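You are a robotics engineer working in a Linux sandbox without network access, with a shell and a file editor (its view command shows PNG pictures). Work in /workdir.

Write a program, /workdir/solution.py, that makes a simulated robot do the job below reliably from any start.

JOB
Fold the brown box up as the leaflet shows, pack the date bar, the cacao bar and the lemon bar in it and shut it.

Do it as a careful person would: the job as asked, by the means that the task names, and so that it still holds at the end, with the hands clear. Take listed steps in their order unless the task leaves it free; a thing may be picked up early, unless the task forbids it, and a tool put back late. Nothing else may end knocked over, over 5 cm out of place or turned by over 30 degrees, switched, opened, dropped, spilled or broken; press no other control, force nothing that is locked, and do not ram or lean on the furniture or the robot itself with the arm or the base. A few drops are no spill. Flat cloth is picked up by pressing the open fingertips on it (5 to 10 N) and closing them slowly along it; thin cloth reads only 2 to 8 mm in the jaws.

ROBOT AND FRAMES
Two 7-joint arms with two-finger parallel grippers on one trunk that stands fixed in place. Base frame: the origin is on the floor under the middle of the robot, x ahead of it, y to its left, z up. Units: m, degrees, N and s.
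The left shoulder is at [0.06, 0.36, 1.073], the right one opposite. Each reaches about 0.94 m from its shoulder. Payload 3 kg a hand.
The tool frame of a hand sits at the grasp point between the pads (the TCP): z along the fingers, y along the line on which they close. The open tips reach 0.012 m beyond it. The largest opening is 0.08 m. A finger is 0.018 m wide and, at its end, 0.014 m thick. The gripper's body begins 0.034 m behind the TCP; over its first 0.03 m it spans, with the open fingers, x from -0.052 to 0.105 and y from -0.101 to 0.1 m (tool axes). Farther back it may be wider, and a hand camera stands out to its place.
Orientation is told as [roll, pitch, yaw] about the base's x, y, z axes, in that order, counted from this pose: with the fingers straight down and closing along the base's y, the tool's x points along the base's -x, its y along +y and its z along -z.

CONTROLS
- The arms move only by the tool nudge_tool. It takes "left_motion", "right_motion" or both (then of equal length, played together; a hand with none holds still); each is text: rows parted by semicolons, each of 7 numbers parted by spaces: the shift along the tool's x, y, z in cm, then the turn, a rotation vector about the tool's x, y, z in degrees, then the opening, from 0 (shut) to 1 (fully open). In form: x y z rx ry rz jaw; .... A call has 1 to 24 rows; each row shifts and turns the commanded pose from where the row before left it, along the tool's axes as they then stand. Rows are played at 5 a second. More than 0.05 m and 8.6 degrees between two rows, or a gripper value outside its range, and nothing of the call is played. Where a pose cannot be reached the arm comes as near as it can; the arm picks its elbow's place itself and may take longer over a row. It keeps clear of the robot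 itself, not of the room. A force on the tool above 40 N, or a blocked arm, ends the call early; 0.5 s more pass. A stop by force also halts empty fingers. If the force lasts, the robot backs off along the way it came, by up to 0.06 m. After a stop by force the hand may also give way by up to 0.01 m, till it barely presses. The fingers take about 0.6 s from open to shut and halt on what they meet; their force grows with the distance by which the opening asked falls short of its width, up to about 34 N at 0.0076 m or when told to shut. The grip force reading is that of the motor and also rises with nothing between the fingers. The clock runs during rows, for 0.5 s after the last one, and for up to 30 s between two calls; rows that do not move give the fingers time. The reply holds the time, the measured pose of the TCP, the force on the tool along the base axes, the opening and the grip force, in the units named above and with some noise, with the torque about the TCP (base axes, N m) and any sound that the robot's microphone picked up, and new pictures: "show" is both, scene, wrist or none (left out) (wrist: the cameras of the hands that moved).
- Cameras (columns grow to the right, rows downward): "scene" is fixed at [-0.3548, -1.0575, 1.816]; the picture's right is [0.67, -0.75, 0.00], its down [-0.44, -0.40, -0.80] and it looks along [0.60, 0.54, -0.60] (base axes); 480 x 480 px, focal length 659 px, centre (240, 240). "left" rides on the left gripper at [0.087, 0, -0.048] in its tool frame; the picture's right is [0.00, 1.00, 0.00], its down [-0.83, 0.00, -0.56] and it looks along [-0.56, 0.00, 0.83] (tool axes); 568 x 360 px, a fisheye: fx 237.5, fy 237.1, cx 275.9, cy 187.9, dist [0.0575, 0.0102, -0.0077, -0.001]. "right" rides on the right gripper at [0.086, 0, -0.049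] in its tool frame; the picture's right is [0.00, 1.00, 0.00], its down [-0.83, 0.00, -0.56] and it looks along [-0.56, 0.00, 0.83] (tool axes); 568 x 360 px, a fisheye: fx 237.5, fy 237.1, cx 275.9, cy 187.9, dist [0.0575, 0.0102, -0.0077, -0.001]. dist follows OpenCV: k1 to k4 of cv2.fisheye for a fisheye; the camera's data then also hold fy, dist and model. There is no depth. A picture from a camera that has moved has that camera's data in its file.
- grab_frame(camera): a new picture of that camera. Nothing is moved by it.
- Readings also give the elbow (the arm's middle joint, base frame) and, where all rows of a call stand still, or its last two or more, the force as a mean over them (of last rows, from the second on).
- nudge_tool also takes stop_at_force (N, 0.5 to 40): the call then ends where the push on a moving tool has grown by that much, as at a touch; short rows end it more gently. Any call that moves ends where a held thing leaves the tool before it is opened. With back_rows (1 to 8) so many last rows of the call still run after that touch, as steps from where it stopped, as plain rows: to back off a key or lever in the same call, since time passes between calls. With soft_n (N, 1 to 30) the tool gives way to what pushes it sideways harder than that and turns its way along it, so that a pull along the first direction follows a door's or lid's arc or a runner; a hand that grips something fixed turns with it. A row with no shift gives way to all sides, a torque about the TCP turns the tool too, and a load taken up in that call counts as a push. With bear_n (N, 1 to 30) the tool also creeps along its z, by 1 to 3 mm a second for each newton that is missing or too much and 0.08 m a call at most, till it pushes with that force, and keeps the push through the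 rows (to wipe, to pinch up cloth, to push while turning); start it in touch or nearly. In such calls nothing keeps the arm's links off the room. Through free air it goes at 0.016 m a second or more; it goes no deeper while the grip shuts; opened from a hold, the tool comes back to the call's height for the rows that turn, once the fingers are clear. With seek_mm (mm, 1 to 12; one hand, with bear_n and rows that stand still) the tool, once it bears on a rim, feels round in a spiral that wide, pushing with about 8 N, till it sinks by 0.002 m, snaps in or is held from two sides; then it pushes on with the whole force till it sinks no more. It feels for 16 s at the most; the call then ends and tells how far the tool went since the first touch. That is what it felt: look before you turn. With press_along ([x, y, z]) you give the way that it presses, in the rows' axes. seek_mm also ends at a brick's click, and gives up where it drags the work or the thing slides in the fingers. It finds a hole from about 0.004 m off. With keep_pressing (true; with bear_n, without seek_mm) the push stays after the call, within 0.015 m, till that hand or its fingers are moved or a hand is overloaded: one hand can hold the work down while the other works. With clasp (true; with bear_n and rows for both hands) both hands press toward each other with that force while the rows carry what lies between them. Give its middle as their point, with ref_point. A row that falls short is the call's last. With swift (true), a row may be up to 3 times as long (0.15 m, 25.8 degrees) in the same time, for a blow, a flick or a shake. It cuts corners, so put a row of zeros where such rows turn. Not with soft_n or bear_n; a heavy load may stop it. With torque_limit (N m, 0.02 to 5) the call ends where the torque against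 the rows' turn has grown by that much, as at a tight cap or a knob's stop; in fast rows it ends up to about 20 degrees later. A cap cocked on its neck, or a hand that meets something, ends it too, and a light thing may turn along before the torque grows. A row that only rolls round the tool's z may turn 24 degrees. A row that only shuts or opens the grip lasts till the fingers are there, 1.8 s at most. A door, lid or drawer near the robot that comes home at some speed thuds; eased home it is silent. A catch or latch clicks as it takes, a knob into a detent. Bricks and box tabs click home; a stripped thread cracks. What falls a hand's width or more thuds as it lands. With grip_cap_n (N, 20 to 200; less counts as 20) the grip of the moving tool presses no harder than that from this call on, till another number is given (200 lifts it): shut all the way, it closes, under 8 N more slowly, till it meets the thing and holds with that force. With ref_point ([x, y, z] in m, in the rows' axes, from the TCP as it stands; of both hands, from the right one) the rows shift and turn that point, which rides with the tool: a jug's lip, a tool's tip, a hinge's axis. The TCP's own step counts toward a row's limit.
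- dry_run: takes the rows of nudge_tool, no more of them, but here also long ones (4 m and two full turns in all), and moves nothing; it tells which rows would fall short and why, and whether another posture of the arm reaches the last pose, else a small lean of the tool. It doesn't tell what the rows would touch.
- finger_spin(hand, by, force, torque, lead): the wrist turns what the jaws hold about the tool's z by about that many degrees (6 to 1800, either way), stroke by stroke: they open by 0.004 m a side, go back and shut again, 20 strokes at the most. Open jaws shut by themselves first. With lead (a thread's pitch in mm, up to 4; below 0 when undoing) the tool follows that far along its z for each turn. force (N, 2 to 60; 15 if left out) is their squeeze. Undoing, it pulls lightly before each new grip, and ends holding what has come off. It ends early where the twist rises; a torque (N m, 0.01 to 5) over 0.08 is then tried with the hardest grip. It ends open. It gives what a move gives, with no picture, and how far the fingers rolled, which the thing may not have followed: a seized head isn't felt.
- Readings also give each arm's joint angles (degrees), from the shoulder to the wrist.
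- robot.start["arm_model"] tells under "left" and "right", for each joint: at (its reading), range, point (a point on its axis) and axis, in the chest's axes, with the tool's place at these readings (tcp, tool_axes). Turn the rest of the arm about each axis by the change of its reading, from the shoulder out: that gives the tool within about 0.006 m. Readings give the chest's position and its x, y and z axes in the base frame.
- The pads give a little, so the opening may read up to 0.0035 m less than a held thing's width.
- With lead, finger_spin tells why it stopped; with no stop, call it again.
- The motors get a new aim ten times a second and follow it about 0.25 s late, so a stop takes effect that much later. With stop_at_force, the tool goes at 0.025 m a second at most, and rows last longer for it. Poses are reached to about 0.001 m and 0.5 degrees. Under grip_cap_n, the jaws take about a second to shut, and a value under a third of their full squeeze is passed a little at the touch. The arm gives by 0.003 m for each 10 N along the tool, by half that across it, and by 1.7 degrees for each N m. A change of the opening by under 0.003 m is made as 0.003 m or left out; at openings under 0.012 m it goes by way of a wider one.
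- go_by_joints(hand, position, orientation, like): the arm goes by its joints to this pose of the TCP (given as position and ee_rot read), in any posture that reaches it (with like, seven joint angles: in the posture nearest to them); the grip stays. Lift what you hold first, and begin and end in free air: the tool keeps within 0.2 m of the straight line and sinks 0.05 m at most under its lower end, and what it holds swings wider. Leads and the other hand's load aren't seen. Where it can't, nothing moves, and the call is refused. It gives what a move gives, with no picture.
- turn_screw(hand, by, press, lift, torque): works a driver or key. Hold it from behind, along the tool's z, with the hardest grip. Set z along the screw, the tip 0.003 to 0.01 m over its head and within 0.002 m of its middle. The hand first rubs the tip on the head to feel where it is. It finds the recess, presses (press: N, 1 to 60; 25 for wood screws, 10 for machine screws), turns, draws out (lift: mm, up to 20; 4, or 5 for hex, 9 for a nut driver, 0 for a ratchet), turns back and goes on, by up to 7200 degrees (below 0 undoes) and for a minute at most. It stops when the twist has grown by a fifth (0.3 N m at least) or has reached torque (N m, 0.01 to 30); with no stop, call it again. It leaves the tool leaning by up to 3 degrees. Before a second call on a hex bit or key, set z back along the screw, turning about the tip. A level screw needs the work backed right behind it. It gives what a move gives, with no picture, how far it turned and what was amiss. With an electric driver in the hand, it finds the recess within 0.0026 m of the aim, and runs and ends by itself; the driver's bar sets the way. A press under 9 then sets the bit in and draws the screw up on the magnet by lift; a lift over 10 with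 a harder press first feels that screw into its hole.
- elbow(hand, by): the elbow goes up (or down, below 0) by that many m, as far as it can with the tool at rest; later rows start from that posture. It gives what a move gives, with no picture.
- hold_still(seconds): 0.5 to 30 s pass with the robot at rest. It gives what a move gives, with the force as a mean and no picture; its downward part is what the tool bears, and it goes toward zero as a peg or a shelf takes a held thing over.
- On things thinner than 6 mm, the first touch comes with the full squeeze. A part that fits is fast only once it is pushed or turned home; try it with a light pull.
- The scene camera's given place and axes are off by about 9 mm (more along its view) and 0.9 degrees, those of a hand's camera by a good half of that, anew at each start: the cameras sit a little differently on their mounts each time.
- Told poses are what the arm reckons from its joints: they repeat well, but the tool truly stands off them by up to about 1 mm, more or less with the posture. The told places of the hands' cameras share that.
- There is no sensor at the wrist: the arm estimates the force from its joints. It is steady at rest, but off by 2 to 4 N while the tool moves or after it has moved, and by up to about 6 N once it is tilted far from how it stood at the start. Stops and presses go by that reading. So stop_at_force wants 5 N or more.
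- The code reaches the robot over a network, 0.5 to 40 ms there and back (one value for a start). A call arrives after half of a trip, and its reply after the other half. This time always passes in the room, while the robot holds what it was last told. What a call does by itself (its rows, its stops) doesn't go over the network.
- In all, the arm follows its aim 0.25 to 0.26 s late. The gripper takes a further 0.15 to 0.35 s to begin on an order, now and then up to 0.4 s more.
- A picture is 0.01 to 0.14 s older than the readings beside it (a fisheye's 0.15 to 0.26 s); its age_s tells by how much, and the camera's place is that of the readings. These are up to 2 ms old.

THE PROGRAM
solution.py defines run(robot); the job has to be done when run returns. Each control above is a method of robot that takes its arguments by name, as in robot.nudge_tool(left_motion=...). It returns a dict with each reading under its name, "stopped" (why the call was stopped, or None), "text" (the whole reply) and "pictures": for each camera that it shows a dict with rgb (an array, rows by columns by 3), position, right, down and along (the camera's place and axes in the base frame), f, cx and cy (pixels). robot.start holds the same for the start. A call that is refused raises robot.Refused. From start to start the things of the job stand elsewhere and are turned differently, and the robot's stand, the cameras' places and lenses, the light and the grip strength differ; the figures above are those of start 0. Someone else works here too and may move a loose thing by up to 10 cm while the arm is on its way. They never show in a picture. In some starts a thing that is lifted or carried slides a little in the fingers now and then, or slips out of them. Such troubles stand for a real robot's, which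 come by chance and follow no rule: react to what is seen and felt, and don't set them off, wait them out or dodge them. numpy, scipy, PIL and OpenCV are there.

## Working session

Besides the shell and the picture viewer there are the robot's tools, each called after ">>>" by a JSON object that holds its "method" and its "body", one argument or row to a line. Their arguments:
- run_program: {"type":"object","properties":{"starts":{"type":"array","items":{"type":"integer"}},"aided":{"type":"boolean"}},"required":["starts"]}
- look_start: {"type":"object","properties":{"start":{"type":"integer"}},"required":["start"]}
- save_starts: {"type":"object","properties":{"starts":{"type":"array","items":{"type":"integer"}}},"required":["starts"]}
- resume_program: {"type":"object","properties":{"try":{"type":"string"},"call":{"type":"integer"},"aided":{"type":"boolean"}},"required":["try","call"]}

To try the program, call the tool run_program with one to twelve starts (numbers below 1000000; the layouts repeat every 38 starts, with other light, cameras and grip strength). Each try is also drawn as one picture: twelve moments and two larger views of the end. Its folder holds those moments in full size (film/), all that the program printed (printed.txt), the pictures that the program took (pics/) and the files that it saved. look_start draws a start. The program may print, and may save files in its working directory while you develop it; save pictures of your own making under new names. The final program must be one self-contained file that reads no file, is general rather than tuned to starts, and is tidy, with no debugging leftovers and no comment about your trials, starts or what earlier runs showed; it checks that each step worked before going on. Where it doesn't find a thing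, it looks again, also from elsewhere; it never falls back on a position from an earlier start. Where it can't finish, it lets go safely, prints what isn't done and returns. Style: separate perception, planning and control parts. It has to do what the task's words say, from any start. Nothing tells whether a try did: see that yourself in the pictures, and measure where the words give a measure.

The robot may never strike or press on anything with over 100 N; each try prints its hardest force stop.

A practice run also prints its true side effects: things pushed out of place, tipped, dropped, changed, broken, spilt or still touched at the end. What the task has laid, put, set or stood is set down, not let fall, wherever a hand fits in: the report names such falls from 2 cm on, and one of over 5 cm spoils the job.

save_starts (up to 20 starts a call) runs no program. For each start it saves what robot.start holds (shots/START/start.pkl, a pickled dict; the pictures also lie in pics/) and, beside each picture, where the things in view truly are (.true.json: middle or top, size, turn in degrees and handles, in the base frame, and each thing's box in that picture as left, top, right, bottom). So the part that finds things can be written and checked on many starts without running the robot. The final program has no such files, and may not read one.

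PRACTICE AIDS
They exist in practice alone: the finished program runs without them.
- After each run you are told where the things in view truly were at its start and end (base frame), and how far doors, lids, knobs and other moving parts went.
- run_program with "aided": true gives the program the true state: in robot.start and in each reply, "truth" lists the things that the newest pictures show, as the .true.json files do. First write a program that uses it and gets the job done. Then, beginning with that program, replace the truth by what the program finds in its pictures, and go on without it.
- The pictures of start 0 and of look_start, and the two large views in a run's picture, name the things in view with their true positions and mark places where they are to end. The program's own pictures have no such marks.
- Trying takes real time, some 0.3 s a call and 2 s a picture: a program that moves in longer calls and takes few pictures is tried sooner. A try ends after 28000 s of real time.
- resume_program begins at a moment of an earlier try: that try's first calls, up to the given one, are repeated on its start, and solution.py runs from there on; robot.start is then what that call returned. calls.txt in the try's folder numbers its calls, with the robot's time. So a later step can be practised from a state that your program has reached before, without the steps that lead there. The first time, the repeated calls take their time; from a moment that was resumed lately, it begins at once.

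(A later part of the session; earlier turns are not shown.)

```bash
sleep 45; cat /tmp/bash_jobs.1000/e88a1e90e26d/stdout | tail -42 | grep -v snap_
```

```text
over t 905.2 l(-0.1 0.8 -1.2) w34.0 r(0.8 0.9 1.1) w56.0
{'base|date': 0.5, 'right_front_ear|wall_top': 1.6, 'left_front_ear|wall_top': 1.6, 'cacao|left_pad1_1': 14.5, 'cacao|left_pad1_2': 11.5, 'cacao|left_pad-1_1': 13.5, 'cac
placed t 910.0 l(-0.0 -0.7 -1.2) w40.0 r(0.9 1.2 0.8) w56.0
{'base|date': 0.5, 'base|cacao': 0.5, 'right_front_ear|wall_top': 1.6, 'left_front_ear|wall_top': 1.6}
shoved t 917.4 l(-1.3 0.2 0.0) w-1.6 r(0.8 1.2 0.6) w56.0
{'base|date': 0.5, 'base|cacao': 0.9, 'right_front_ear|wall_top': 1.6, 'left_front_ear|wall_top': 1.6, 'cacao|left_finger1': 0.4}
LOOK t 926 (599.7, -144.0, 163.3) err(-0.1 0.0 0.0) f=61/54/54 bw=30/26/26
. JAW 29.5 29.125 ; areas [0.] ; share 1.00
BARS d(550.0, -129.5, 163.0)e(-1.7 1.2 0) c(652.5, -159.0, 162.5)e(0.6 2.5 -1) l(808.5, 140.5, 88.5)e(0.5 -0.5 2)
. c 1.53 0.41 (653.0, -160.0, 164.5) ; c 1.53 0.42 (652.5, -160.5, 163.0) ; c 1.56 0.44 (652.5, -159.0, 162.5)
pressed t 937.1 l(-1.5 0.5 5.4) w-1.6 r(0.2 1.1 0.6) w56.0
{'base|date': 0.5, 'base|cacao': 0.5, 'right_front_ear|wall_top': 1.6, 'left_front_ear|wall_top': 1.6, 'left_finger1|lemon': 4.0}
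pulled t 938.4 l(2.5 -0.1 2.5) w-1.5 r(0.2 1.1 0.4) w56.0
{'base|date': 0.5, 'base|cacao': 0.5, 'right_front_ear|wall_top': 1.6, 'left_front_ear|wall_top': 1.6, 'left_finger1|lemon': 3.3}
BARS d(550.0, -129.5, 163.0)e(-1.7 1.2 0) c(652.5, -159.0, 162.5)e(0.6 2.5 -1) l(802.5, 140.5, 87.0)e(-0.4 -0.5 0)
. PULL lemon [811. 127. 30. -15. -7. -10. 0.] (778.5, 140.5, 88.5) ; l 1.27 0.18 (802.5, 140.5, 87.0) ; l 1.25 0.18 (801.5, 140.5, 87.0)
pressed t 953.4 l(-0.8 0.9 5.5) w-1.6 r(0.0 1.3 0.4) w56.0
{'base|date': 0.5, 'base|cacao': 0.5, 'right_front_ear|wall_top': 1.6, 'left_front_ear|wall_top': 1.6, 'left_finger-1|lemon': 4.1}
pulled t 954.9 l(2.8 1.3 3.4) w-1.5 r(0.0 1.0 0.5) w56.0
{'base|date': 0.5, 'base|cacao': 0.5, 'right_front_ear|wall_top': 1.6, 'left_front_ear|wall_top': 1.6, 'left_finger-1|lemon': 3.5}
BARS d(550.0, -129.5, 163.0)e(-1.7 1.2 0) c(652.5, -159.0, 162.5)e(0.6 2.5 -1) l(796.5, 138.5, 87.0)e(-0.3 0.4 -0)
. PULL lemon [ 808. 129. 31. -180. -7. -10. 0.] (772.5, 125.5, 87.0) ; l 1.23 0.16 (796.5, 138.5, 87.0) ; l 1.23 0.16 (796.5, 138.5, 87.0)
BARS d(550.0, -129.5, 163.0)e(-1.7 1.2 0) c(652.5, -159.0, 162.5)e(0.6 2.5 -1) l(796.5, 138.5, 87.0)e(-0.3 0.4 -0)
. l 1.33 0.18 (796.5, 138.5, 87.0) ; l 1.32 0.18 (796.5, 138.5, 87.0)
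picked t 980.1 l(0.2 -0.2 1.9) w34.0 r(0.1 1.0 0.1) w56.0
{'base|date': 0.5, 'base|cacao': 0.5, 'right_front_ear|wall_top': 1.6, 'left_front_ear|wall_top': 1.6, 'left_pad1_1|lemon': 13.5, 'left_pad1_2|lemon': 12.5, 'left_pad-1_1
over t 988.5 l(0.5 1.2 -0.2) w34.0 r(0.3 1.0 0.5) w56.0
{'base|date': 0.5, 'base|cacao': 0.5, 'right_front_ear|wall_top': 1.6, 'left_front_ear|wall_top': 1.6, 'left_pad1_1|lemon': 14.5, 'left_pad1_2|lemon': 11.5, 'left_pad-1_1
placed t 993.3 l(-0.1 0.1 -1.1) w40.0 r(0.1 0.8 0.3) w56.0
{'base|date': 0.5, 'base|cacao': 0.5, 'base|lemon': 0.5, 'right_front_ear|wall_top': 1.6, 'left_front_ear|wall_top': 1.6}
LOOK t 1000 (599.5, -143.9, 163.4) err(-0.2 -0.0 0.1) lbe=92/92/88 rbe=92/92/88 f=61/53/52 rw=89/84/84 lw=89/86/84 bw=30/26/26
. JAW 29.5 29.125 ; areas [0.] ; share 1.00
BARS d(550.0, -129.5, 163.0)e(4.2 -0.5 0) c(652.5, -159.0, 162.5)e(-0.5 2.8 -1) l(600.0, -144.5, 163.0)e(0.5 1.3 -0)
. l 1.2 0.22 (600.5, -144.0, 163.0) ; l 1.21 0.22 (600.0, -144.5, 163.0)
-- hand gap (9,) arm gap (236, 864.8, (6, 4), '31,41,15,84,-12,55,-56', '-12,0,-9,141,0,38,-5') touch {} maxF 4
sim t 1000 real 48 {'rs': 89, 'ls': 89, 'rfe': 90, 'lfe': 90, 'rbe': 88, 'lbe': 88, 'fw': 90, 'wt': 90, 'iw': 90, 'bw': 26, 'l': -1, 'rw': 84, 'lw': 84, 'f': 52}

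real	0m48.850s
user	0m46.647s
sys	0m0.279s
```

```bash
cd /workdir; python3 dev/loc.py build 0 99 1; python3 -m pyflakes solution.py
```

```text
python3.13: No module named pyflakes
```

>>> {"method": "run_program", "body": {
  "starts": [80,92,89,109,106,38,40,43,44,45,47,48],
  "aided": true
}}

```text
start 80: the program ran to its end; ended at 786 s after 417 calls; force stops 0; side effects: none; picture: runs/039_start80/film.png
truly, at the start (base frame, m): brown box middle [0.693, -0.174, 0.741], turned 157.0 degrees; date bar middle [0.615, 0.105, 0.749], turned 111.0 degrees; brown box inside top [0.692, -0.176, 0.743], turned 157.0 degrees; cacao bar middle [0.739, 0.027, 0.749], turned -111.0 degrees; lemon bar middle [0.846, 0.04, 0.749], turned -31.0 degrees; pothos cutting middle [0.669, 0.185, 0.824], turned -20.0 degrees; glass tube middle [0.669, 0.275, 0.813], turned -90.0 degrees; pothos cutting middle [0.723, 0.185, 0.824], turned 20.0 degrees; glass tube middle [0.723, 0.275, 0.813], turned -90.0 degrees; brown box right back ear middle [0.562, -0.22, 0.741], turned to 0.0 degrees (shut 90.0, open 0.0); pothos cutting middle [0.777, 0.185, 0.824], turned -5.0 degrees; brown box right lid wing middle [0.536, -0.308, 0.741], turned to 0.0 degrees (shut 90.0, open 0.0); glass tube middle [0.777, 0.275, 0.813], turned -90.0 degrees; cutting holder middle [0.75, 0.185, 0.777], turned -90.0 degrees; brown box back wall middle [0.657, -0.26, 0.741], turned to -0.0 degrees (shut 90.0, open 0.0); brown box lid middle [0.623, -0.341, 0.741], turned to 0.0 degrees (shut 90.0, open 0.0)
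truly, at the end (base frame, m): brown box middle [0.604, -0.148, 0.741], turned 163.0 degrees; date bar middle [0.556, -0.132, 0.752], turned -20.0 degrees; brown box inside top [0.603, -0.149, 0.743], turned 163.0 degrees; cacao bar middle [0.654, -0.164, 0.752], turned 163.0 degrees; lemon bar middle [0.606, -0.146, 0.752], turned -18.0 degrees; pothos cutting middle [0.669, 0.185, 0.824], turned -20.0 degrees; glass tube middle [0.669, 0.275, 0.813], turned -90.0 degrees; pothos cutting middle [0.723, 0.185, 0.824], turned 20.0 degrees; glass tube middle [0.723, 0.275, 0.813], turned -90.0 degrees; cutting holder middle [0.75, 0.185, 0.777], turned -90.0 degrees; pothos cutting middle [0.777, 0.185, 0.824], turned -5.0 degrees; glass tube middle [0.777, 0.275, 0.813], turned -90.0 degrees; tube holder middle [0.75, 0.275, 0.755], turned -90.0 degrees; brown box wall top middle [0.624, -0.082, 0.785], turned to 85.8 degrees (shut 90.0, open 0.0); brown box front wall middle [0.625, -0.079, 0.763], turned to 89.3 degrees (shut 90.0, open 0.0); brown box inner wall middle [0.623, -0.086, 0.764], turned to 93.2 degrees (shut 90.0, open 0.0)
truly, parts that move: brown box right back ear turns from 90 (shut) to 0 (open) degrees: 0 at the start, -3.9 to 172 on the way, 89.5 at the end; brown box right lid wing turns from 90 (shut) to 0 (open) degrees: 0 at the start, 0 to 172 on the way, 88.3 at the end; brown box back wall turns from 90 (shut) to 0 (open) degrees: -0 at the start, -1 to 90.7 on the way, 88.5 at the end; brown box lid turns from 90 (shut) to 0 (open) degrees: 0 at the start, -1.5 to 94.2 on the way, 94.2 at the end; brown box right side turns from 90 (shut) to 0 (open) degrees: 0 at the start, 0 to 136.7 on the way, 89.8 at the end; brown box front wall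 turns from 90 (shut) to 0 (open) degrees: -0 at the start, -0.1 to 92.5 on the way, 89.3 at the end; brown box left side turns from 90 (shut) to 0 (open) degrees: 0 at the start, 0 to 138.2 on the way, 89.5 at the end; brown box left back ear turns from 90 (shut) to 0 (open) degrees: 0 at the start, -6.5 to 172 on the way, 89.4 at the end

start 92: the program ran to its end; ended at 526 s after 272 calls; force stops 0; side effects: none; picture: runs/039_start92/film.png
truly, at the start (base frame, m): brown box middle [0.64, -0.278, 0.741], turned 172.0 degrees; date bar middle [0.623, 0.004, 0.749], turned 21.0 degrees; brown box inside top [0.64, -0.279, 0.743], turned 172.0 degrees; cacao bar middle [0.686, 0.106, 0.749], turned -66.0 degrees; lemon bar middle [0.834, 0.048, 0.749], turned 36.0 degrees; pothos cutting middle [0.669, 0.185, 0.824], turned -20.0 degrees; brown box right side middle [0.538, -0.264, 0.741], turned to 0.0 degrees (shut 90.0, open 0.0); pothos cutting middle [0.723, 0.185, 0.824], turned 20.0 degrees; brown box right back ear middle [0.526, -0.356, 0.741], turned to 0.0 degrees (shut 90.0, open 0.0); glass tube middle [0.669, 0.275, 0.813], turned -90.0 degrees; pothos cutting middle [0.777, 0.185, 0.824], turned -5.0 degrees; brown box right front ear middle [0.551, -0.169, 0.741], turned to -0.0 degrees (shut 90.0, open 0.0); glass tube middle [0.723, 0.275, 0.813], turned -90.0 degrees; brown box back wall middle [0.627, -0.37, 0.741], turned to -0.0 degrees (shut 90.0, open 0.0); brown box front wall middle [0.653, -0.185, 0.741], turned to -0.0 degrees (shut 90.0, open 0.0); glass tube middle [0.777, 0.275, 0.813], turned -90.0 degrees
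truly, at the end (base frame, m): brown box middle [0.629, -0.233, 0.741], turned 164.0 degrees; date bar middle [0.623, 0.004, 0.749], turned 21.0 degrees; brown box inside top [0.628, -0.235, 0.743], turned 164.0 degrees; cacao bar middle [0.686, 0.106, 0.749], turned -66.0 degrees; lemon bar middle [0.834, 0.048, 0.749], turned 36.0 degrees; brown box left back ear middle [0.674, -0.316, 0.77], turned to 92.9 degrees (shut 90.0, open 0.0); brown box left side middle [0.714, -0.258, 0.762], turned to 68.6 degrees (shut 90.0, open 0.0); pothos cutting middle [0.669, 0.185, 0.824], turned -20.0 degrees; brown box inner wall middle [0.652, -0.153, 0.799], turned to 16.8 degrees (shut 90.0, open 0.0); brown box right back ear middle [0.546, -0.279, 0.77], turned to 91.7 degrees (shut 90.0, open 0.0); brown box left front ear middle [0.709, -0.184, 0.771], turned to 88.1 degrees (shut 90.0, open 0.0); brown box back wall middle [0.603, -0.323, 0.742], turned to 0.1 degrees (shut 90.0, open 0.0); brown box wall top middle [0.655, -0.14, 0.779], turned to 56.2 degrees (shut 90.0, open 0.0); brown box left lid wing middle [0.667, -0.435, 0.742], turned to 0.3 degrees (shut 90.0, open 0.0); pothos cutting middle [0.723, 0.185, 0.824], turned 20.0 degrees; brown box lid middle [0.578, -0.407, 0.742], turned to -0.1 degrees (shut 90.0, open 0.0)
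truly, parts that move: brown box right side turns from 90 (shut) to 0 (open) degrees: 0 at the start, 0 to 135.9 on the way, 68.4 at the end; brown box right back ear turns from 90 (shut) to 0 (open) degrees: 0 at the start, -2.7 to 172 on the way, 91.7 at the end; brown box right front ear turns from 90 (shut) to 0 (open) degrees: -0 at the start, -2.7 to 172 on the way, 88 at the end; brown box back wall turns from 90 (shut) to 0 (open) degrees: -0 at the start, -1 to 0.3 on the way, 0.1 at the end; brown box front wall turns from 90 (shut) to 0 (open) degrees: -0 at the start, -0.1 to 92.6 on the way, 52.8 at the end; brown box left side turns from 90 (shut) to 0 (open) degrees: 0 at the start, 0 to 136.9 on the way, 68.6 at the end; brown box left back ear turns from 90 (shut) to 0 (open) degrees: 0 at the start, -3.6 to 172 on the way, 92.9 at the end; brown box left front ear turns from 90 (shut) to 0 (open) degrees: -0 at the start, -3.6 to 172 on the way, 88.1 at the end
TROUBLE 5 the card does not stay folded

start 89: the program ran to its end; ended at 538 s after 285 calls; force stops 0; side effects: none; picture: runs/039_start89/film.png
truly, at the start (base frame, m): brown box middle [0.722, -0.226, 0.741], turned 167.0 degrees; date bar middle [0.597, -0.035, 0.749], turned 76.0 degrees; brown box inside top [0.722, -0.228, 0.743], turned 167.0 degrees; cacao bar middle [0.87, 0.085, 0.749], turned -105.0 degrees; lemon bar middle [0.717, 0.002, 0.749], turned -170.0 degrees; pothos cutting middle [0.669, 0.185, 0.824], turned -20.0 degrees; pothos cutting middle [0.723, 0.185, 0.824], turned 20.0 degrees; glass tube middle [0.669, 0.275, 0.813], turned -90.0 degrees; brown box right back ear middle [0.601, -0.292, 0.741], turned to 0.0 degrees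 (shut 90.0, open 0.0); pothos cutting middle [0.777, 0.185, 0.824], turned -5.0 degrees; brown box right lid wing middle [0.589, -0.383, 0.741], turned to 0.0 degrees (shut 90.0, open 0.0); glass tube middle [0.723, 0.275, 0.813], turned -90.0 degrees; brown box right side middle [0.622, -0.202, 0.741], turned to 0.0 degrees (shut 90.0, open 0.0); cutting holder middle [0.75, 0.185, 0.777], turned -90.0 degrees; brown box back wall middle [0.701, -0.317, 0.741], turned to -0.0 degrees (shut 90.0, open 0.0); brown box lid middle [0.68, -0.402, 0.741], turned to 0.0 degrees (shut 90.0, open 0.0)
truly, at the end (base frame, m): brown box middle [0.63, -0.222, 0.742], turned 165.0 degrees; date bar middle [0.597, -0.035, 0.749], turned 76.0 degrees; brown box inside top [0.63, -0.224, 0.743], turned 165.0 degrees; cacao bar middle [0.87, 0.085, 0.749], turned -105.0 degrees; lemon bar middle [0.717, 0.002, 0.749], turned -170.0 degrees; brown box left back ear middle [0.677, -0.305, 0.77], turned to 90.3 degrees (shut 90.0, open 0.0); brown box left side middle [0.716, -0.245, 0.762], turned to 69.3 degrees (shut 90.0, open 0.0); pothos cutting middle [0.669, 0.185, 0.824], turned -20.0 degrees; brown box right back ear middle [0.549, -0.271, 0.77], turned to 91.3 degrees (shut 90.0, open 0.0); brown box inner wall middle [0.65, -0.148, 0.792], turned to 45.3 degrees (shut 90.0, open 0.0); brown box back wall middle [0.606, -0.312, 0.742], turned to 0.1 degrees (shut 90.0, open 0.0); brown box left front ear middle [0.709, -0.171, 0.771], turned to 87.3 degrees (shut 90.0, open 0.0); brown box left lid wing middle [0.674, -0.424, 0.742], turned to 0.2 degrees (shut 90.0, open 0.0); brown box wall top middle [0.655, -0.129, 0.779], turned to 55.6 degrees (shut 90.0, open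 0.0); brown box lid middle [0.584, -0.398, 0.742], turned to -0.1 degrees (shut 90.0, open 0.0); brown box right side middle [0.544, -0.2, 0.762], turned to 69.7 degrees (shut 90.0, open 0.0)
truly, parts that move: brown box right back ear turns from 90 (shut) to 0 (open) degrees: 0 at the start, -3.1 to 172 on the way, 91.3 at the end; brown box right lid wing turns from 90 (shut) to 0 (open) degrees: 0 at the start, 0 to 0.2 on the way, 0.2 at the end; brown box right side turns from 90 (shut) to 0 (open) degrees: 0 at the start, 0 to 136.4 on the way, 69.7 at the end; brown box back wall turns from 90 (shut) to 0 (open) degrees: -0 at the start, -1.2 to 0.8 on the way, 0.1 at the end; brown box lid turns from 90 (shut) to 0 (open) degrees: 0 at the start, -0.4 to 0.1 on the way, -0.1 at the end; brown box front wall turns from 90 (shut) to 0 (open) degrees: -0 at the start, -0 to 92.5 on the way, 52.6 at the end; brown box right front ear turns from 90 (shut) to 0 (open) degrees: -0 at the start, -3.1 to 172 on the way, 86.8 at the end; brown box left side turns from 90 (shut) to 0 (open) degrees: 0 at the start, 0 to 137.6 on the way, 69.3 at the end
TROUBLE 5 the card does not stay folded

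start 109: the program ran to its end; ended at 905 s after 478 calls; force stops 1, the hardest at 40 N; side effects: none; picture: runs/039_start109/film.png
truly, at the start (base frame, m): brown box middle [0.702, -0.223, 0.741], turned 175.0 degrees; date bar middle [0.893, 0.084, 0.749], turned -59.0 degrees; brown box inside top [0.701, -0.224, 0.743], turned 175.0 degrees; cacao bar middle [0.681, 0.068, 0.749], turned -83.0 degrees; lemon bar middle [0.698, -0.02, 0.749], turned -68.0 degrees; pothos cutting middle [0.669, 0.185, 0.824], turned -20.0 degrees; glass tube middle [0.669, 0.275, 0.813], turned -90.0 degrees; pothos cutting middle [0.723, 0.185, 0.824], turned 20.0 degrees; glass tube middle [0.723, 0.275, 0.813], turned -90.0 degrees; pothos cutting middle [0.777, 0.185, 0.824], turned -5.0 degrees; cutting holder middle [0.75, 0.185, 0.777], turned -90.0 degrees; glass tube middle [0.777, 0.275, 0.813], turned -90.0 degrees; brown box right back ear middle [0.591, -0.306, 0.741], turned to 0.0 degrees (shut 90.0, open 0.0); brown box right lid wing middle [0.593, -0.398, 0.741], turned to 0.0 degrees (shut 90.0, open 0.0); tube holder middle [0.75, 0.275, 0.755], turned -90.0 degrees; pothos cutting middle [0.831, 0.185, 0.824], turned 10.0 degrees
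truly, at the end (base frame, m): brown box middle [0.606, -0.166, 0.741], turned 163.0 degrees; date bar middle [0.606, -0.164, 0.752], turned -17.0 degrees; brown box inside top [0.605, -0.168, 0.743], turned 163.0 degrees; cacao bar middle [0.555, -0.153, 0.752], turned 162.0 degrees; pothos cutting middle [0.669, 0.185, 0.824], turned -20.0 degrees; glass tube middle [0.669, 0.275, 0.813], turned -90.0 degrees; pothos cutting middle [0.723, 0.185, 0.824], turned 20.0 degrees; glass tube middle [0.723, 0.275, 0.813], turned -90.0 degrees; cutting holder middle [0.75, 0.185, 0.777], turned -90.0 degrees; pothos cutting middle [0.777, 0.185, 0.824], turned -5.0 degrees; glass tube middle [0.777, 0.275, 0.813], turned -90.0 degrees; tube holder middle [0.75, 0.275, 0.755], turned -90.0 degrees; brown box wall top middle [0.626, -0.101, 0.785], turned to 82.8 degrees (shut 90.0, open 0.0); pothos cutting middle [0.831, 0.185, 0.824], turned 10.0 degrees; brown box front wall middle [0.627, -0.097, 0.763], turned to 89.4 degrees (shut 90.0, open 0.0); brown box inner wall middle [0.625, -0.104, 0.764], turned to 96.2 degrees (shut 90.0, open 0.0)
truly, parts that move: brown box right back ear turns from 90 (shut) to 0 (open) degrees: 0 at the start, -0.8 to 172 on the way, 91 at the end; brown box right lid wing turns from 90 (shut) to 0 (open) degrees: 0 at the start, 0 to 172 on the way, 88.3 at the end; brown box right side turns from 90 (shut) to 0 (open) degrees: 0 at the start, 0 to 134.5 on the way, 89.8 at the end; brown box back wall turns from 90 (shut) to 0 (open) degrees: -0 at the start, -1.6 to 90.7 on the way, 87.4 at the end; brown box lid turns from 90 (shut) to 0 (open) degrees: 0 at the start, -1.1 to 94.8 on the way, 94.8 at the end; brown box front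 wall turns from 90 (shut) to 0 (open) degrees: -0 at the start, -0.1 to 92.5 on the way, 89.4 at the end; brown box right front ear turns from 90 (shut) to 0 (open) degrees: -0 at the start, -0.8 to 172 on the way, 89.5 at the end; brown box left side turns from 90 (shut) to 0 (open) degrees: 0 at the start, 0 to 133.8 on the way, 89.5 at the end

start 106: the program ran to its end; ended at 813 s after 420 calls; force stops 0; side effects: none; picture: runs/039_start106/film.png
truly, at the start (base frame, m): brown box middle [0.71, -0.083, 0.741], turned -180.0 degrees; date bar middle [0.725, 0.188, 0.749], turned 54.0 degrees; brown box inside top [0.71, -0.085, 0.743], turned -180.0 degrees; cacao bar middle [0.863, 0.028, 0.749], turned 5.0 degrees; lemon bar middle [0.806, 0.106, 0.749], turned 180.0 degrees; pothos cutting middle [0.669, 0.285, 0.824], turned -20.0 degrees; glass tube middle [0.669, 0.375, 0.813], turned -90.0 degrees; pothos cutting middle [0.723, 0.285, 0.824], turned 20.0 degrees; glass tube middle [0.723, 0.375, 0.813], turned -90.0 degrees; pothos cutting middle [0.777, 0.285, 0.824], turned -5.0 degrees; brown box right back ear middle [0.608, -0.176, 0.741], turned to 0.0 degrees (shut 90.0, open 0.0); brown box back wall middle [0.711, -0.177, 0.741], turned to -0.0 degrees (shut 90.0, open 0.0); brown box right lid wing middle [0.617, -0.267, 0.741], turned to 0.0 degrees (shut 90.0, open 0.0); brown box lid middle [0.711, -0.265, 0.741], turned to 0.0 degrees (shut 90.0, open 0.0); cutting holder middle [0.75, 0.285, 0.777], turned -90.0 degrees; glass tube middle [0.777, 0.375, 0.813], turned -90.0 degrees
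truly, at the end (base frame, m): brown box middle [0.604, -0.146, 0.741], turned 163.0 degrees; date bar middle [0.554, -0.135, 0.752], turned -16.0 degrees; brown box inside top [0.604, -0.148, 0.743], turned 163.0 degrees; cacao bar middle [0.605, -0.149, 0.752], turned -16.0 degrees; lemon bar middle [0.657, -0.161, 0.752], turned 164.0 degrees; brown box wall top middle [0.624, -0.081, 0.785], turned to 87.2 degrees (shut 90.0, open 0.0); brown box front wall middle [0.625, -0.078, 0.763], turned to 89.3 degrees (shut 90.0, open 0.0); brown box inner wall middle [0.623, -0.084, 0.764], turned to 91.8 degrees (shut 90.0, open 0.0); brown box lid flap middle [0.621, -0.089, 0.761], turned to 84.2 degrees (shut 90.0, open 0.0); brown box right side middle [0.526, -0.123, 0.763], turned to 89.7 degrees (shut 90.0, open 0.0); brown box right lid wing middle [0.529, -0.129, 0.765], turned to 88.2 degrees (shut 90.0, open 0.0); pothos cutting middle [0.831, 0.285, 0.824], turned 10.0 degrees; brown box back wall middle [0.583, -0.216, 0.763], turned to 87.5 degrees (shut 90.0, open 0.0); brown box lid middle [0.602, -0.153, 0.781], turned to 95.3 degrees (shut 90.0, open 0.0); brown box right back ear middle [0.53, -0.195, 0.763], turned to 89.5 degrees (shut 90.0, open 0.0); glass tube middle [0.831, 0.375, 0.813], turned -90.0 degrees
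truly, parts that move: brown box right back ear turns from 90 (shut) to 0 (open) degrees: 0 at the start, -2.7 to 172 on the way, 89.5 at the end; brown box back wall turns from 90 (shut) to 0 (open) degrees: -0 at the start, -1 to 90.7 on the way, 87.5 at the end; brown box right lid wing turns from 90 (shut) to 0 (open) degrees: 0 at the start, 0 to 172 on the way, 88.2 at the end; brown box lid turns from 90 (shut) to 0 (open) degrees: 0 at the start, -1.4 to 95.3 on the way, 95.3 at the end; brown box right front ear turns from 90 (shut) to 0 (open) degrees: -0 at the start, -2.7 to 172 on the way, 89.5 at the end; brown box inner wall turns from 90 (shut) to 0 (open) degrees: 0 at the start, 0 to 100 on the way, 91.8 at the end; brown box right side turns from 90 (shut) to 0 (open) degrees: 0 at the start, 0 to 135.9 on the way, 89.7 at the end; brown box front wall turns from 90 (shut) to 0 (open) degrees: -0 at the start, -0 to 92.6 on the way, 89.3 at the end

start 38: the program ran to its end; ended at 768 s after 405 calls; force stops 0; side effects: none; picture: runs/039_start38/film.png
truly, at the start (base frame, m): brown box middle [0.694, -0.196, 0.741], turned 168.0 degrees; date bar middle [0.584, 0.208, 0.749], turned -11.0 degrees; brown box inside top [0.694, -0.198, 0.743], turned 168.0 degrees; cacao bar middle [0.698, 0.083, 0.749], turned 39.0 degrees; lemon bar middle [0.734, 0.194, 0.749], turned 77.0 degrees; pothos cutting middle [0.669, 0.285, 0.824], turned -20.0 degrees; pothos cutting middle [0.723, 0.285, 0.824], turned 20.0 degrees; glass tube middle [0.669, 0.375, 0.813], turned -90.0 degrees; glass tube middle [0.723, 0.375, 0.813], turned -90.0 degrees; pothos cutting middle [0.777, 0.285, 0.824], turned -5.0 degrees; cutting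 holder middle [0.75, 0.285, 0.777], turned -90.0 degrees; brown box right side middle [0.593, -0.176, 0.741], turned to 0.0 degrees (shut 90.0, open 0.0); brown box right front ear middle [0.612, -0.082, 0.741], turned to -0.0 degrees (shut 90.0, open 0.0); brown box right back ear middle [0.575, -0.266, 0.741], turned to 0.0 degrees (shut 90.0, open 0.0); glass tube middle [0.777, 0.375, 0.813], turned -90.0 degrees; pothos cutting middle [0.831, 0.285, 0.824], turned 10.0 degrees
truly, at the end (base frame, m): brown box middle [0.606, -0.143, 0.741], turned 163.0 degrees; brown box inside top [0.606, -0.144, 0.743], turned 163.0 degrees; cacao bar middle [0.657, -0.158, 0.752], turned -17.0 degrees; lemon bar middle [0.608, -0.14, 0.752], turned -17.0 degrees; pothos cutting middle [0.669, 0.285, 0.824], turned -20.0 degrees; pothos cutting middle [0.723, 0.285, 0.824], turned 20.0 degrees; glass tube middle [0.669, 0.375, 0.813], turned -90.0 degrees; cutting holder middle [0.75, 0.285, 0.777], turned -90.0 degrees; pothos cutting middle [0.777, 0.285, 0.824], turned -5.0 degrees; glass tube middle [0.723, 0.375, 0.813], turned -90.0 degrees; brown box wall top middle [0.626, -0.077, 0.785], turned to 88.1 degrees (shut 90.0, open 0.0); brown box front wall middle [0.627, -0.074, 0.763], turned to 89.3 degrees (shut 90.0, open 0.0); brown box inner wall middle [0.625, -0.081, 0.764], turned to 91.0 degrees (shut 90.0, open 0.0); brown box right side middle [0.528, -0.12, 0.763], turned to 89.9 degrees (shut 90.0, open 0.0); glass tube middle [0.777, 0.375, 0.813], turned -90.0 degrees; pothos cutting middle [0.831, 0.285, 0.824], turned 10.0 degrees
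truly, parts that move: brown box right side turns from 90 (shut) to 0 (open) degrees: 0 at the start, 0 to 135 on the way, 89.9 at the end; brown box right front ear turns from 90 (shut) to 0 (open) degrees: -0 at the start, -1.4 to 172 on the way, 89.5 at the end; brown box right back ear turns from 90 (shut) to 0 (open) degrees: 0 at the start, -1.4 to 172 on the way, 89.5 at the end; brown box back wall turns from 90 (shut) to 0 (open) degrees: -0 at the start, -1.1 to 90.6 on the way, 88.7 at the end; brown box front wall turns from 90 (shut) to 0 (open) degrees: -0 at the start, -0 to 92.8 on the way, 89.3 at the end; brown box left side turns from 90 (shut) to 0 (open) degrees: 0 at the start, 0 to 137.7 on the way, 89.5 at the end; brown box left back ear turns from 90 (shut) to 0 (open) degrees: 0 at the start, -5.3 to 172 on the way, 89.4 at the end; brown box lid turns from 90 (shut) to 0 (open) degrees: 0 at the start, -2.3 to 94.1 on the way, 94.1 at the end

start 40: the program ran to its end; ended at 750 s after 399 calls; force stops 0; side effects: none; picture: runs/039_start40/film.png
truly, at the start (base frame, m): brown box middle [0.679, -0.195, 0.741], turned -170.0 degrees; date bar middle [0.604, 0.109, 0.749], turned 53.0 degrees; brown box inside top [0.679, -0.196, 0.743], turned -170.0 degrees; cacao bar middle [0.699, 0.087, 0.749], turned 9.0 degrees; lemon bar middle [0.816, 0.107, 0.749], turned 55.0 degrees; pothos cutting middle [0.669, 0.285, 0.824], turned -20.0 degrees; pothos cutting middle [0.723, 0.285, 0.824], turned 20.0 degrees; pothos cutting middle [0.777, 0.285, 0.824], turned -5.0 degrees; glass tube middle [0.669, 0.375, 0.813], turned -90.0 degrees; cutting holder middle [0.75, 0.285, 0.777], turned -90.0 degrees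; pothos cutting middle [0.831, 0.285, 0.824], turned 10.0 degrees; glass tube middle [0.723, 0.375, 0.813], turned -90.0 degrees; glass tube middle [0.777, 0.375, 0.813], turned -90.0 degrees; brown box right side middle [0.577, -0.212, 0.741], turned to 0.0 degrees (shut 90.0, open 0.0); brown box right back ear middle [0.594, -0.304, 0.741], turned to 0.0 degrees (shut 90.0, open 0.0); brown box back wall middle [0.695, -0.287, 0.741], turned to -0.0 degrees (shut 90.0, open 0.0)
truly, at the end (base frame, m): brown box middle [0.606, -0.144, 0.741], turned 163.0 degrees; date bar middle [0.556, -0.13, 0.752], turned -16.0 degrees; brown box inside top [0.606, -0.145, 0.743], turned 163.0 degrees; cacao bar middle [0.66, -0.164, 0.752], turned -17.0 degrees; lemon bar middle [0.607, -0.146, 0.752], turned -17.0 degrees; pothos cutting middle [0.669, 0.285, 0.824], turned -20.0 degrees; pothos cutting middle [0.723, 0.285, 0.824], turned 20.0 degrees; glass tube middle [0.669, 0.375, 0.813], turned -90.0 degrees; cutting holder middle [0.75, 0.285, 0.777], turned -90.0 degrees; pothos cutting middle [0.777, 0.285, 0.824], turned -5.0 degrees; glass tube middle [0.723, 0.375, 0.813], turned -90.0 degrees; brown box wall top middle [0.626, -0.078, 0.785], turned to 87.8 degrees (shut 90.0, open 0.0); brown box front wall middle [0.627, -0.075, 0.763], turned to 89.3 degrees (shut 90.0, open 0.0); brown box inner wall middle [0.625, -0.082, 0.764], turned to 91.2 degrees (shut 90.0, open 0.0); brown box right side middle [0.528, -0.12, 0.763], turned to 89.6 degrees (shut 90.0, open 0.0); glass tube middle [0.777, 0.375, 0.813], turned -90.0 degrees
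truly, parts that move: brown box right side turns from 90 (shut) to 0 (open) degrees: 0 at the start, 0 to 134.2 on the way, 89.6 at the end; brown box right back ear turns from 90 (shut) to 0 (open) degrees: 0 at the start, -0.2 to 172 on the way, 90.4 at the end; brown box back wall turns from 90 (shut) to 0 (open) degrees: -0 at the start, -1.2 to 90.6 on the way, 87.9 at the end; brown box right front ear turns from 90 (shut) to 0 (open) degrees: -0 at the start, -0.1 to 172 on the way, 89.5 at the end; brown box right lid wing turns from 90 (shut) to 0 (open) degrees: 0 at the start, 0 to 172 on the way, 88.5 at the end; brown box front wall turns from 90 (shut) to 0 (open) degrees: -0 at the start, -0.1 to 91.9 on the way, 89.3 at the end; brown box left side turns from 90 (shut) to 0 (open) degrees: 0 at the start, 0 to 136.6 on the way, 89.6 at the end; brown box left back ear turns from 90 (shut) to 0 (open) degrees: 0 at the start, -3.7 to 172 on the way, 91.3 at the end

start 43: the program ran to its end; ended at 767 s after 410 calls; force stops 1, the hardest at 40 N; side effects: none; picture: runs/039_start43/film.png
truly, at the start (base frame, m): brown box middle [0.661, -0.07, 0.741], turned -159.0 degrees; date bar middle [0.581, 0.14, 0.749], turned 176.0 degrees; brown box inside top [0.662, -0.071, 0.743], turned -159.0 degrees; cacao bar middle [0.737, 0.201, 0.749], turned -140.0 degrees; lemon bar middle [0.613, 0.265, 0.749], turned -60.0 degrees; brown box right side middle [0.565, -0.107, 0.741], turned to 0.0 degrees (shut 90.0, open 0.0); brown box right back ear middle [0.599, -0.194, 0.741], turned to 0.0 degrees (shut 90.0, open 0.0); brown box back wall middle [0.695, -0.157, 0.741], turned to -0.0 degrees (shut 90.0, open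 0.0); brown box right front ear middle [0.531, -0.018, 0.741], turned to -0.0 degrees (shut 90.0, open 0.0); brown box front wall middle [0.628, 0.017, 0.741], turned to -0.0 degrees (shut 90.0, open 0.0); brown box right lid wing middle [0.641, -0.275, 0.741], turned to 0.0 degrees (shut 90.0, open 0.0); brown box lid middle [0.727, -0.239, 0.741], turned to 0.0 degrees (shut 90.0, open 0.0); brown box wall top middle [0.619, 0.04, 0.741], turned to -0.0 degrees (shut 90.0, open 0.0); brown box left side middle [0.758, -0.032, 0.741], turned to 0.0 degrees (shut 90.0, open 0.0); brown box left back ear middle [0.791, -0.119, 0.741], turned to 0.0 degrees (shut 90.0, open 0.0); brown box inner wall middle [0.61, 0.063, 0.741], turned to 0.0 degrees (shut 90.0, open 0.0)
truly, at the end (base frame, m): brown box middle [0.605, -0.145, 0.741], turned 163.0 degrees; date bar middle [0.556, -0.129, 0.752], turned 164.0 degrees; brown box inside top [0.604, -0.146, 0.743], turned 163.0 degrees; cacao bar middle [0.657, -0.159, 0.752], turned 168.0 degrees; lemon bar middle [0.607, -0.143, 0.752], turned -16.0 degrees; pothos cutting middle [0.669, 0.385, 0.824], turned -20.0 degrees; pothos cutting middle [0.723, 0.385, 0.824], turned 20.0 degrees; brown box wall top middle [0.624, -0.079, 0.785], turned to 86.7 degrees (shut 90.0, open 0.0); brown box front wall middle [0.625, -0.076, 0.763], turned to 89.3 degrees (shut 90.0, open 0.0); brown box inner wall middle [0.623, -0.083, 0.764], turned to 92.4 degrees (shut 90.0, open 0.0); brown box lid flap middle [0.622, -0.087, 0.763], turned to 84.7 degrees (shut 90.0, open 0.0); brown box right side middle [0.526, -0.121, 0.763], turned to 89.6 degrees (shut 90.0, open 0.0); brown box right lid wing middle [0.529, -0.127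, 0.766], turned to 87.7 degrees (shut 90.0, open 0.0); cutting holder middle [0.75, 0.385, 0.777], turned -90.0 degrees; pothos cutting middle [0.777, 0.385, 0.824], turned -5.0 degrees; glass tube middle [0.669, 0.475, 0.813], turned -90.0 degrees
truly, parts that move: brown box right side turns from 90 (shut) to 0 (open) degrees: 0 at the start, 0 to 134.6 on the way, 89.6 at the end; brown box right back ear turns from 90 (shut) to 0 (open) degrees: 0 at the start, -0.7 to 172 on the way, 89.3 at the end; brown box back wall turns from 90 (shut) to 0 (open) degrees: -0 at the start, -1 to 90.7 on the way, 87.2 at the end; brown box right front ear turns from 90 (shut) to 0 (open) degrees: -0 at the start, -0.7 to 172 on the way, 89.5 at the end; brown box front wall turns from 90 (shut) to 0 (open) degrees: -0 at the start, -0.1 to 92.5 on the way, 89.3 at the end; brown box right lid wing turns from 90 (shut) to 0 (open) degrees: 0 at the start, 0 to 172 on the way, 87.7 at the end; brown box lid turns from 90 (shut) to 0 (open) degrees: 0 at the start, -0.6 to 94.8 on the way, 94.8 at the end; brown box wall top turns from 90 (shut) to 0 (open) degrees: -0 at the start, -0 to 98 on the way, 86.7 at the end

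start 44: the program ran to its end; ended at 809 s after 423 calls; force stops 0; side effects: none; picture: runs/039_start44/film.png
truly, at the start (base frame, m): brown box middle [0.687, -0.125, 0.741], turned -172.0 degrees; date bar middle [0.588, 0.235, 0.749], turned 34.0 degrees; brown box inside top [0.687, -0.127, 0.743], turned -172.0 degrees; cacao bar middle [0.818, 0.144, 0.749], turned 149.0 degrees; lemon bar middle [0.701, 0.098, 0.749], turned 104.0 degrees; pothos cutting middle [0.669, 0.335, 0.824], turned -20.0 degrees; pothos cutting middle [0.723, 0.335, 0.824], turned 20.0 degrees; pothos cutting middle [0.777, 0.335, 0.824], turned -5.0 degrees; glass tube middle [0.669, 0.425, 0.813], turned -90.0 degrees; cutting holder middle [0.75, 0.335, 0.777], turned -90.0 degrees; glass tube middle [0.723, 0.425, 0.813], turned -90.0 degrees; pothos cutting middle [0.831, 0.335, 0.824], turned 10.0 degrees; brown box right side middle [0.585, -0.139, 0.741], turned to 0.0 degrees (shut 90.0, open 0.0); brown box right back ear middle [0.598, -0.231, 0.741], turned to 0.0 degrees (shut 90.0, open 0.0); glass tube middle [0.777, 0.425, 0.813], turned -90.0 degrees; brown box right front ear middle [0.572, -0.045, 0.741], turned to -0.0 degrees (shut 90.0, open 0.0)
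truly, at the end (base frame, m): brown box middle [0.605, -0.146, 0.741], turned 163.0 degrees; brown box inside top [0.605, -0.148, 0.743], turned 163.0 degrees; cacao bar middle [0.659, -0.161, 0.752], turned 165.0 degrees; lemon bar middle [0.609, -0.143, 0.752], turned -16.0 degrees; pothos cutting middle [0.669, 0.335, 0.824], turned -20.0 degrees; pothos cutting middle [0.723, 0.335, 0.824], turned 20.0 degrees; glass tube middle [0.669, 0.425, 0.813], turned -90.0 degrees; brown box wall top middle [0.625, -0.08, 0.785], turned to 87.1 degrees (shut 90.0, open 0.0); cutting holder middle [0.75, 0.335, 0.777], turned -90.0 degrees; brown box front wall middle [0.626, -0.077, 0.763], turned to 89.3 degrees (shut 90.0, open 0.0); pothos cutting middle [0.777, 0.335, 0.824], turned -5.0 degrees; brown box inner wall middle [0.624, -0.084, 0.764], turned to 91.9 degrees (shut 90.0, open 0.0); brown box right side middle [0.527, -0.123, 0.763], turned to 90.0 degrees (shut 90.0, open 0.0); brown box right lid wing middle [0.529, -0.129, 0.766], turned to 87.7 degrees (shut 90.0, open 0.0); glass tube middle [0.723, 0.425, 0.813], turned -90.0 degrees; brown box back wall middle [0.585, -0.216, 0.763], turned to 87.2 degrees (shut 90.0, open 0.0)
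truly, parts that move: brown box right side turns from 90 (shut) to 0 (open) degrees: 0 at the start, 0 to 136 on the way, 90 at the end; brown box right back ear turns from 90 (shut) to 0 (open) degrees: 0 at the start, -2.7 to 172 on the way, 89.4 at the end; brown box right front ear turns from 90 (shut) to 0 (open) degrees: -0 at the start, -2.7 to 172 on the way, 89.5 at the end; brown box inner wall turns from 90 (shut) to 0 (open) degrees: 0 at the start, 0 to 100 on the way, 91.9 at the end; brown box wall top turns from 90 (shut) to 0 (open) degrees: -0 at the start, -0 to 98 on the way, 87.1 at the end; brown box front wall turns from 90 (shut) to 0 (open) degrees: -0 at the start, -0.1 to 92.5 on the way, 89.3 at the end; brown box back wall turns from 90 (shut) to 0 (open) degrees: -0 at the start, -0.9 to 90.7 on the way, 87.2 at the end; brown box left side turns from 90 (shut) to 0 (open) degrees: 0 at the start, 0 to 137.9 on the way, 89.6 at the end

start 45: the program ran to its end; ended at 765 s after 408 calls; force stops 0; side effects: none; picture: runs/039_start45/film.png
truly, at the start (base frame, m): brown box middle [0.678, -0.197, 0.741], turned -163.0 degrees; date bar middle [0.577, 0.057, 0.749], turned 29.0 degrees; brown box inside top [0.679, -0.198, 0.743], turned -163.0 degrees; cacao bar middle [0.733, 0.074, 0.749], turned -79.0 degrees; lemon bar middle [0.852, 0.159, 0.749], turned 53.0 degrees; pothos cutting middle [0.669, 0.285, 0.824], turned -20.0 degrees; pothos cutting middle [0.723, 0.285, 0.824], turned 20.0 degrees; pothos cutting middle [0.777, 0.285, 0.824], turned -5.0 degrees; glass tube middle [0.669, 0.375, 0.813], turned -90.0 degrees; glass tube middle [0.723, 0.375, 0.813], turned -90.0 degrees; cutting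 holder middle [0.75, 0.285, 0.777], turned -90.0 degrees; pothos cutting middle [0.831, 0.285, 0.824], turned 10.0 degrees; glass tube middle [0.777, 0.375, 0.813], turned -90.0 degrees; brown box right side middle [0.58, -0.228, 0.741], turned to 0.0 degrees (shut 90.0, open 0.0); brown box right back ear middle [0.608, -0.316, 0.741], turned to 0.0 degrees (shut 90.0, open 0.0); glass tube middle [0.831, 0.375, 0.813], turned -90.0 degrees
truly, at the end (base frame, m): brown box middle [0.606, -0.142, 0.741], turned 163.0 degrees; date bar middle [0.557, -0.127, 0.752], turned -14.0 degrees; brown box inside top [0.605, -0.144, 0.743], turned 163.0 degrees; cacao bar middle [0.657, -0.159, 0.752], turned 162.0 degrees; lemon bar middle [0.607, -0.143, 0.752], turned -17.0 degrees; pothos cutting middle [0.669, 0.285, 0.824], turned -20.0 degrees; pothos cutting middle [0.723, 0.285, 0.824], turned 20.0 degrees; glass tube middle [0.669, 0.375, 0.813], turned -90.0 degrees; cutting holder middle [0.75, 0.285, 0.777], turned -90.0 degrees; pothos cutting middle [0.777, 0.285, 0.824], turned -5.0 degrees; glass tube middle [0.723, 0.375, 0.813], turned -90.0 degrees; brown box wall top middle [0.625, -0.076, 0.785], turned to 86.8 degrees (shut 90.0, open 0.0); brown box front wall middle [0.626, -0.073, 0.763], turned to 89.3 degrees (shut 90.0, open 0.0); brown box inner wall middle [0.624, -0.08, 0.764], turned to 92.2 degrees (shut 90.0, open 0.0); brown box right side middle [0.528, -0.118, 0.763], turned to 89.6 degrees (shut 90.0, open 0.0); brown box right lid wing middle [0.53, -0.124, 0.767], turned to 88.1 degrees (shut 90.0, open 0.0)
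truly, parts that move: brown box right side turns from 90 (shut) to 0 (open) degrees: 0 at the start, 0 to 134.2 on the way, 89.6 at the end; brown box right back ear turns from 90 (shut) to 0 (open) degrees: 0 at the start, -0.5 to 172 on the way, 91.3 at the end; brown box inner wall turns from 90 (shut) to 0 (open) degrees: 0 at the start, 0 to 108.2 on the way, 92.2 at the end; brown box back wall turns from 90 (shut) to 0 (open) degrees: -0 at the start, -1.2 to 90.7 on the way, 87.4 at the end; brown box right front ear turns from 90 (shut) to 0 (open) degrees: -0 at the start, -0.5 to 172 on the way, 89.5 at the end; brown box front wall turns from 90 (shut) to 0 (open) degrees: -0 at the start, -0 to 92.3 on the way, 89.3 at the end; brown box left side turns from 90 (shut) to 0 (open) degrees: 0 at the start, 0 to 136.8 on the way, 89.5 at the end; brown box wall top turns from 90 (shut) to 0 (open) degrees: -0 at the start, -0 to 97.8 on the way, 86.8 at the end

start 47: the program ran to its end; ended at 813 s after 429 calls; force stops 0; side effects: none; picture: runs/039_start47/film.png
truly, at the start (base frame, m): brown box middle [0.666, -0.173, 0.741], turned -178.0 degrees; date bar middle [0.617, 0.122, 0.749], turned 123.0 degrees; brown box inside top [0.666, -0.175, 0.743], turned -178.0 degrees; cacao bar middle [0.859, 0.13, 0.749], turned 46.0 degrees; lemon bar middle [0.734, 0.106, 0.749], turned 115.0 degrees; pothos cutting middle [0.669, 0.285, 0.824], turned -20.0 degrees; pothos cutting middle [0.723, 0.285, 0.824], turned 20.0 degrees; glass tube middle [0.669, 0.375, 0.813], turned -90.0 degrees; pothos cutting middle [0.777, 0.285, 0.824], turned -5.0 degrees; glass tube middle [0.723, 0.375, 0.813], turned -90.0 degrees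; brown box right back ear middle [0.567, -0.269, 0.741], turned to 0.0 degrees (shut 90.0, open 0.0); brown box right lid wing middle [0.579, -0.36, 0.741], turned to 0.0 degrees (shut 90.0, open 0.0); pothos cutting middle [0.831, 0.285, 0.824], turned 10.0 degrees; glass tube middle [0.777, 0.375, 0.813], turned -90.0 degrees; brown box back wall middle [0.669, -0.266, 0.741], turned to -0.0 degrees (shut 90.0, open 0.0); cutting holder middle [0.75, 0.285, 0.777], turned -90.0 degrees
truly, at the end (base frame, m): brown box middle [0.605, -0.145, 0.741], turned 163.0 degrees; brown box inside top [0.604, -0.146, 0.743], turned 163.0 degrees; cacao bar middle [0.604, -0.144, 0.752], turned -17.0 degrees; lemon bar middle [0.656, -0.159, 0.752], turned 165.0 degrees; pothos cutting middle [0.723, 0.285, 0.824], turned 20.0 degrees; cutting holder middle [0.75, 0.285, 0.777], turned -90.0 degrees; pothos cutting middle [0.777, 0.285, 0.824], turned -5.0 degrees; glass tube middle [0.723, 0.375, 0.813], turned -90.0 degrees; brown box wall top middle [0.625, -0.079, 0.785], turned to 88.7 degrees (shut 90.0, open 0.0); brown box front wall middle [0.626, -0.076, 0.763], turned to 89.3 degrees (shut 90.0, open 0.0); brown box inner wall middle [0.624, -0.083, 0.763], turned to 90.4 degrees (shut 90.0, open 0.0); brown box right side middle [0.527, -0.121, 0.763], turned to 89.6 degrees (shut 90.0, open 0.0); brown box right lid wing middle [0.529, -0.127, 0.765], turned to 88.4 degrees (shut 90.0, open 0.0); glass tube middle [0.777, 0.375, 0.813], turned -90.0 degrees; pothos cutting middle [0.831, 0.285, 0.824], turned 10.0 degrees; tube holder middle [0.75, 0.375, 0.755], turned -90.0 degrees
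truly, parts that move: brown box right back ear turns from 90 (shut) to 0 (open) degrees: 0 at the start, -1.4 to 172 on the way, 90 at the end; brown box right lid wing turns from 90 (shut) to 0 (open) degrees: 0 at the start, 0 to 172 on the way, 88.4 at the end; brown box back wall turns from 90 (shut) to 0 (open) degrees: -0 at the start, -1 to 90.7 on the way, 87.8 at the end; brown box lid turns from 90 (shut) to 0 (open) degrees: 0 at the start, -1.2 to 94.9 on the way, 94.9 at the end; brown box right side turns from 90 (shut) to 0 (open) degrees: 0 at the start, 0 to 135 on the way, 89.6 at the end; brown box left side turns from 90 (shut) to 0 (open) degrees: 0 at the start, 0 to 137.4 on the way, 89.6 at the end; brown box left back ear turns from 90 (shut) to 0 (open) degrees: 0 at the start, -4.9 to 172 on the way, 90.3 at the end; brown box front wall turns from 90 (shut) to 0 (open) degrees: -0 at the start, -0 to 92 on the way, 89.3 at the end

start 48: the program ran to its end; ended at 800 s after 413 calls; force stops 0; side effects: none; picture: runs/039_start48/film.png
truly, at the start (base frame, m): brown box middle [0.704, -0.184, 0.741], turned 179.0 degrees; date bar middle [0.647, 0.11, 0.749], turned 160.0 degrees; brown box inside top [0.704, -0.185, 0.743], turned 179.0 degrees; cacao bar middle [0.816, 0.047, 0.749], turned 40.0 degrees; lemon bar middle [0.747, 0.19, 0.749], turned -13.0 degrees; brown box right side middle [0.601, -0.182, 0.741], turned to 0.0 degrees (shut 90.0, open 0.0); brown box right back ear middle [0.6, -0.274, 0.741], turned to 0.0 degrees (shut 90.0, open 0.0); pothos cutting middle [0.669, 0.285, 0.824], turned -20.0 degrees; brown box right front ear middle [0.603, -0.086, 0.741], turned to -0.0 degrees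 (shut 90.0, open 0.0); pothos cutting middle [0.723, 0.285, 0.824], turned 20.0 degrees; brown box right lid wing middle [0.608, -0.366, 0.741], turned to 0.0 degrees (shut 90.0, open 0.0); glass tube middle [0.669, 0.375, 0.813], turned -90.0 degrees; brown box back wall middle [0.702, -0.277, 0.741], turned to -0.0 degrees (shut 90.0, open 0.0); brown box front wall middle [0.706, -0.09, 0.741], turned to -0.0 degrees (shut 90.0, open 0.0); pothos cutting middle [0.777, 0.285, 0.824], turned -5.0 degrees; brown box lid middle [0.701, -0.365, 0.741], turned to 0.0 degrees (shut 90.0, open 0.0)
truly, at the end (base frame, m): brown box middle [0.605, -0.144, 0.741], turned 163.0 degrees; date bar middle [0.557, -0.129, 0.752], turned 161.0 degrees; brown box inside top [0.605, -0.146, 0.743], turned 163.0 degrees; cacao bar middle [0.659, -0.159, 0.752], turned -16.0 degrees; lemon bar middle [0.608, -0.147, 0.752], turned -16.0 degrees; pothos cutting middle [0.669, 0.285, 0.824], turned -20.0 degrees; pothos cutting middle [0.723, 0.285, 0.824], turned 20.0 degrees; glass tube middle [0.669, 0.375, 0.813], turned -90.0 degrees; cutting holder middle [0.75, 0.285, 0.777], turned -90.0 degrees; pothos cutting middle [0.777, 0.285, 0.824], turned -5.0 degrees; glass tube middle [0.723, 0.375, 0.813], turned -90.0 degrees; brown box wall top middle [0.625, -0.079, 0.785], turned to 86.3 degrees (shut 90.0, open 0.0); brown box front wall middle [0.626, -0.076, 0.763], turned to 89.3 degrees (shut 90.0, open 0.0); brown box inner wall middle [0.624, -0.082, 0.764], turned to 92.8 degrees (shut 90.0, open 0.0); brown box right side middle [0.527, -0.121, 0.763], turned to 89.8 degrees (shut 90.0, open 0.0); brown box right lid wing middle [0.53, -0.127, 0.766], turned to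 87.9 degrees (shut 90.0, open 0.0)
truly, parts that move: brown box right side turns from 90 (shut) to 0 (open) degrees: 0 at the start, 0 to 135.1 on the way, 89.8 at the end; brown box right back ear turns from 90 (shut) to 0 (open) degrees: 0 at the start, -1.3 to 172 on the way, 89.4 at the end; brown box right front ear turns from 90 (shut) to 0 (open) degrees: -0 at the start, -1.3 to 172 on the way, 89.5 at the end; brown box right lid wing turns from 90 (shut) to 0 (open) degrees: 0 at the start, 0 to 172 on the way, 87.9 at the end; brown box back wall turns from 90 (shut) to 0 (open) degrees: -0 at the start, -0.9 to 90.7 on the way, 87.2 at the end; brown box front wall turns from 90 (shut) to 0 (open) degrees: -0 at the start, -0.1 to 92.4 on the way, 89.3 at the end; brown box lid turns from 90 (shut) to 0 (open) degrees: 0 at the start, -0.5 to 94.6 on the way, 94.6 at the end; brown box left side turns from 90 (shut) to 0 (open) degrees: 0 at the start, 0 to 137.3 on the way, 89.6 at the end
```

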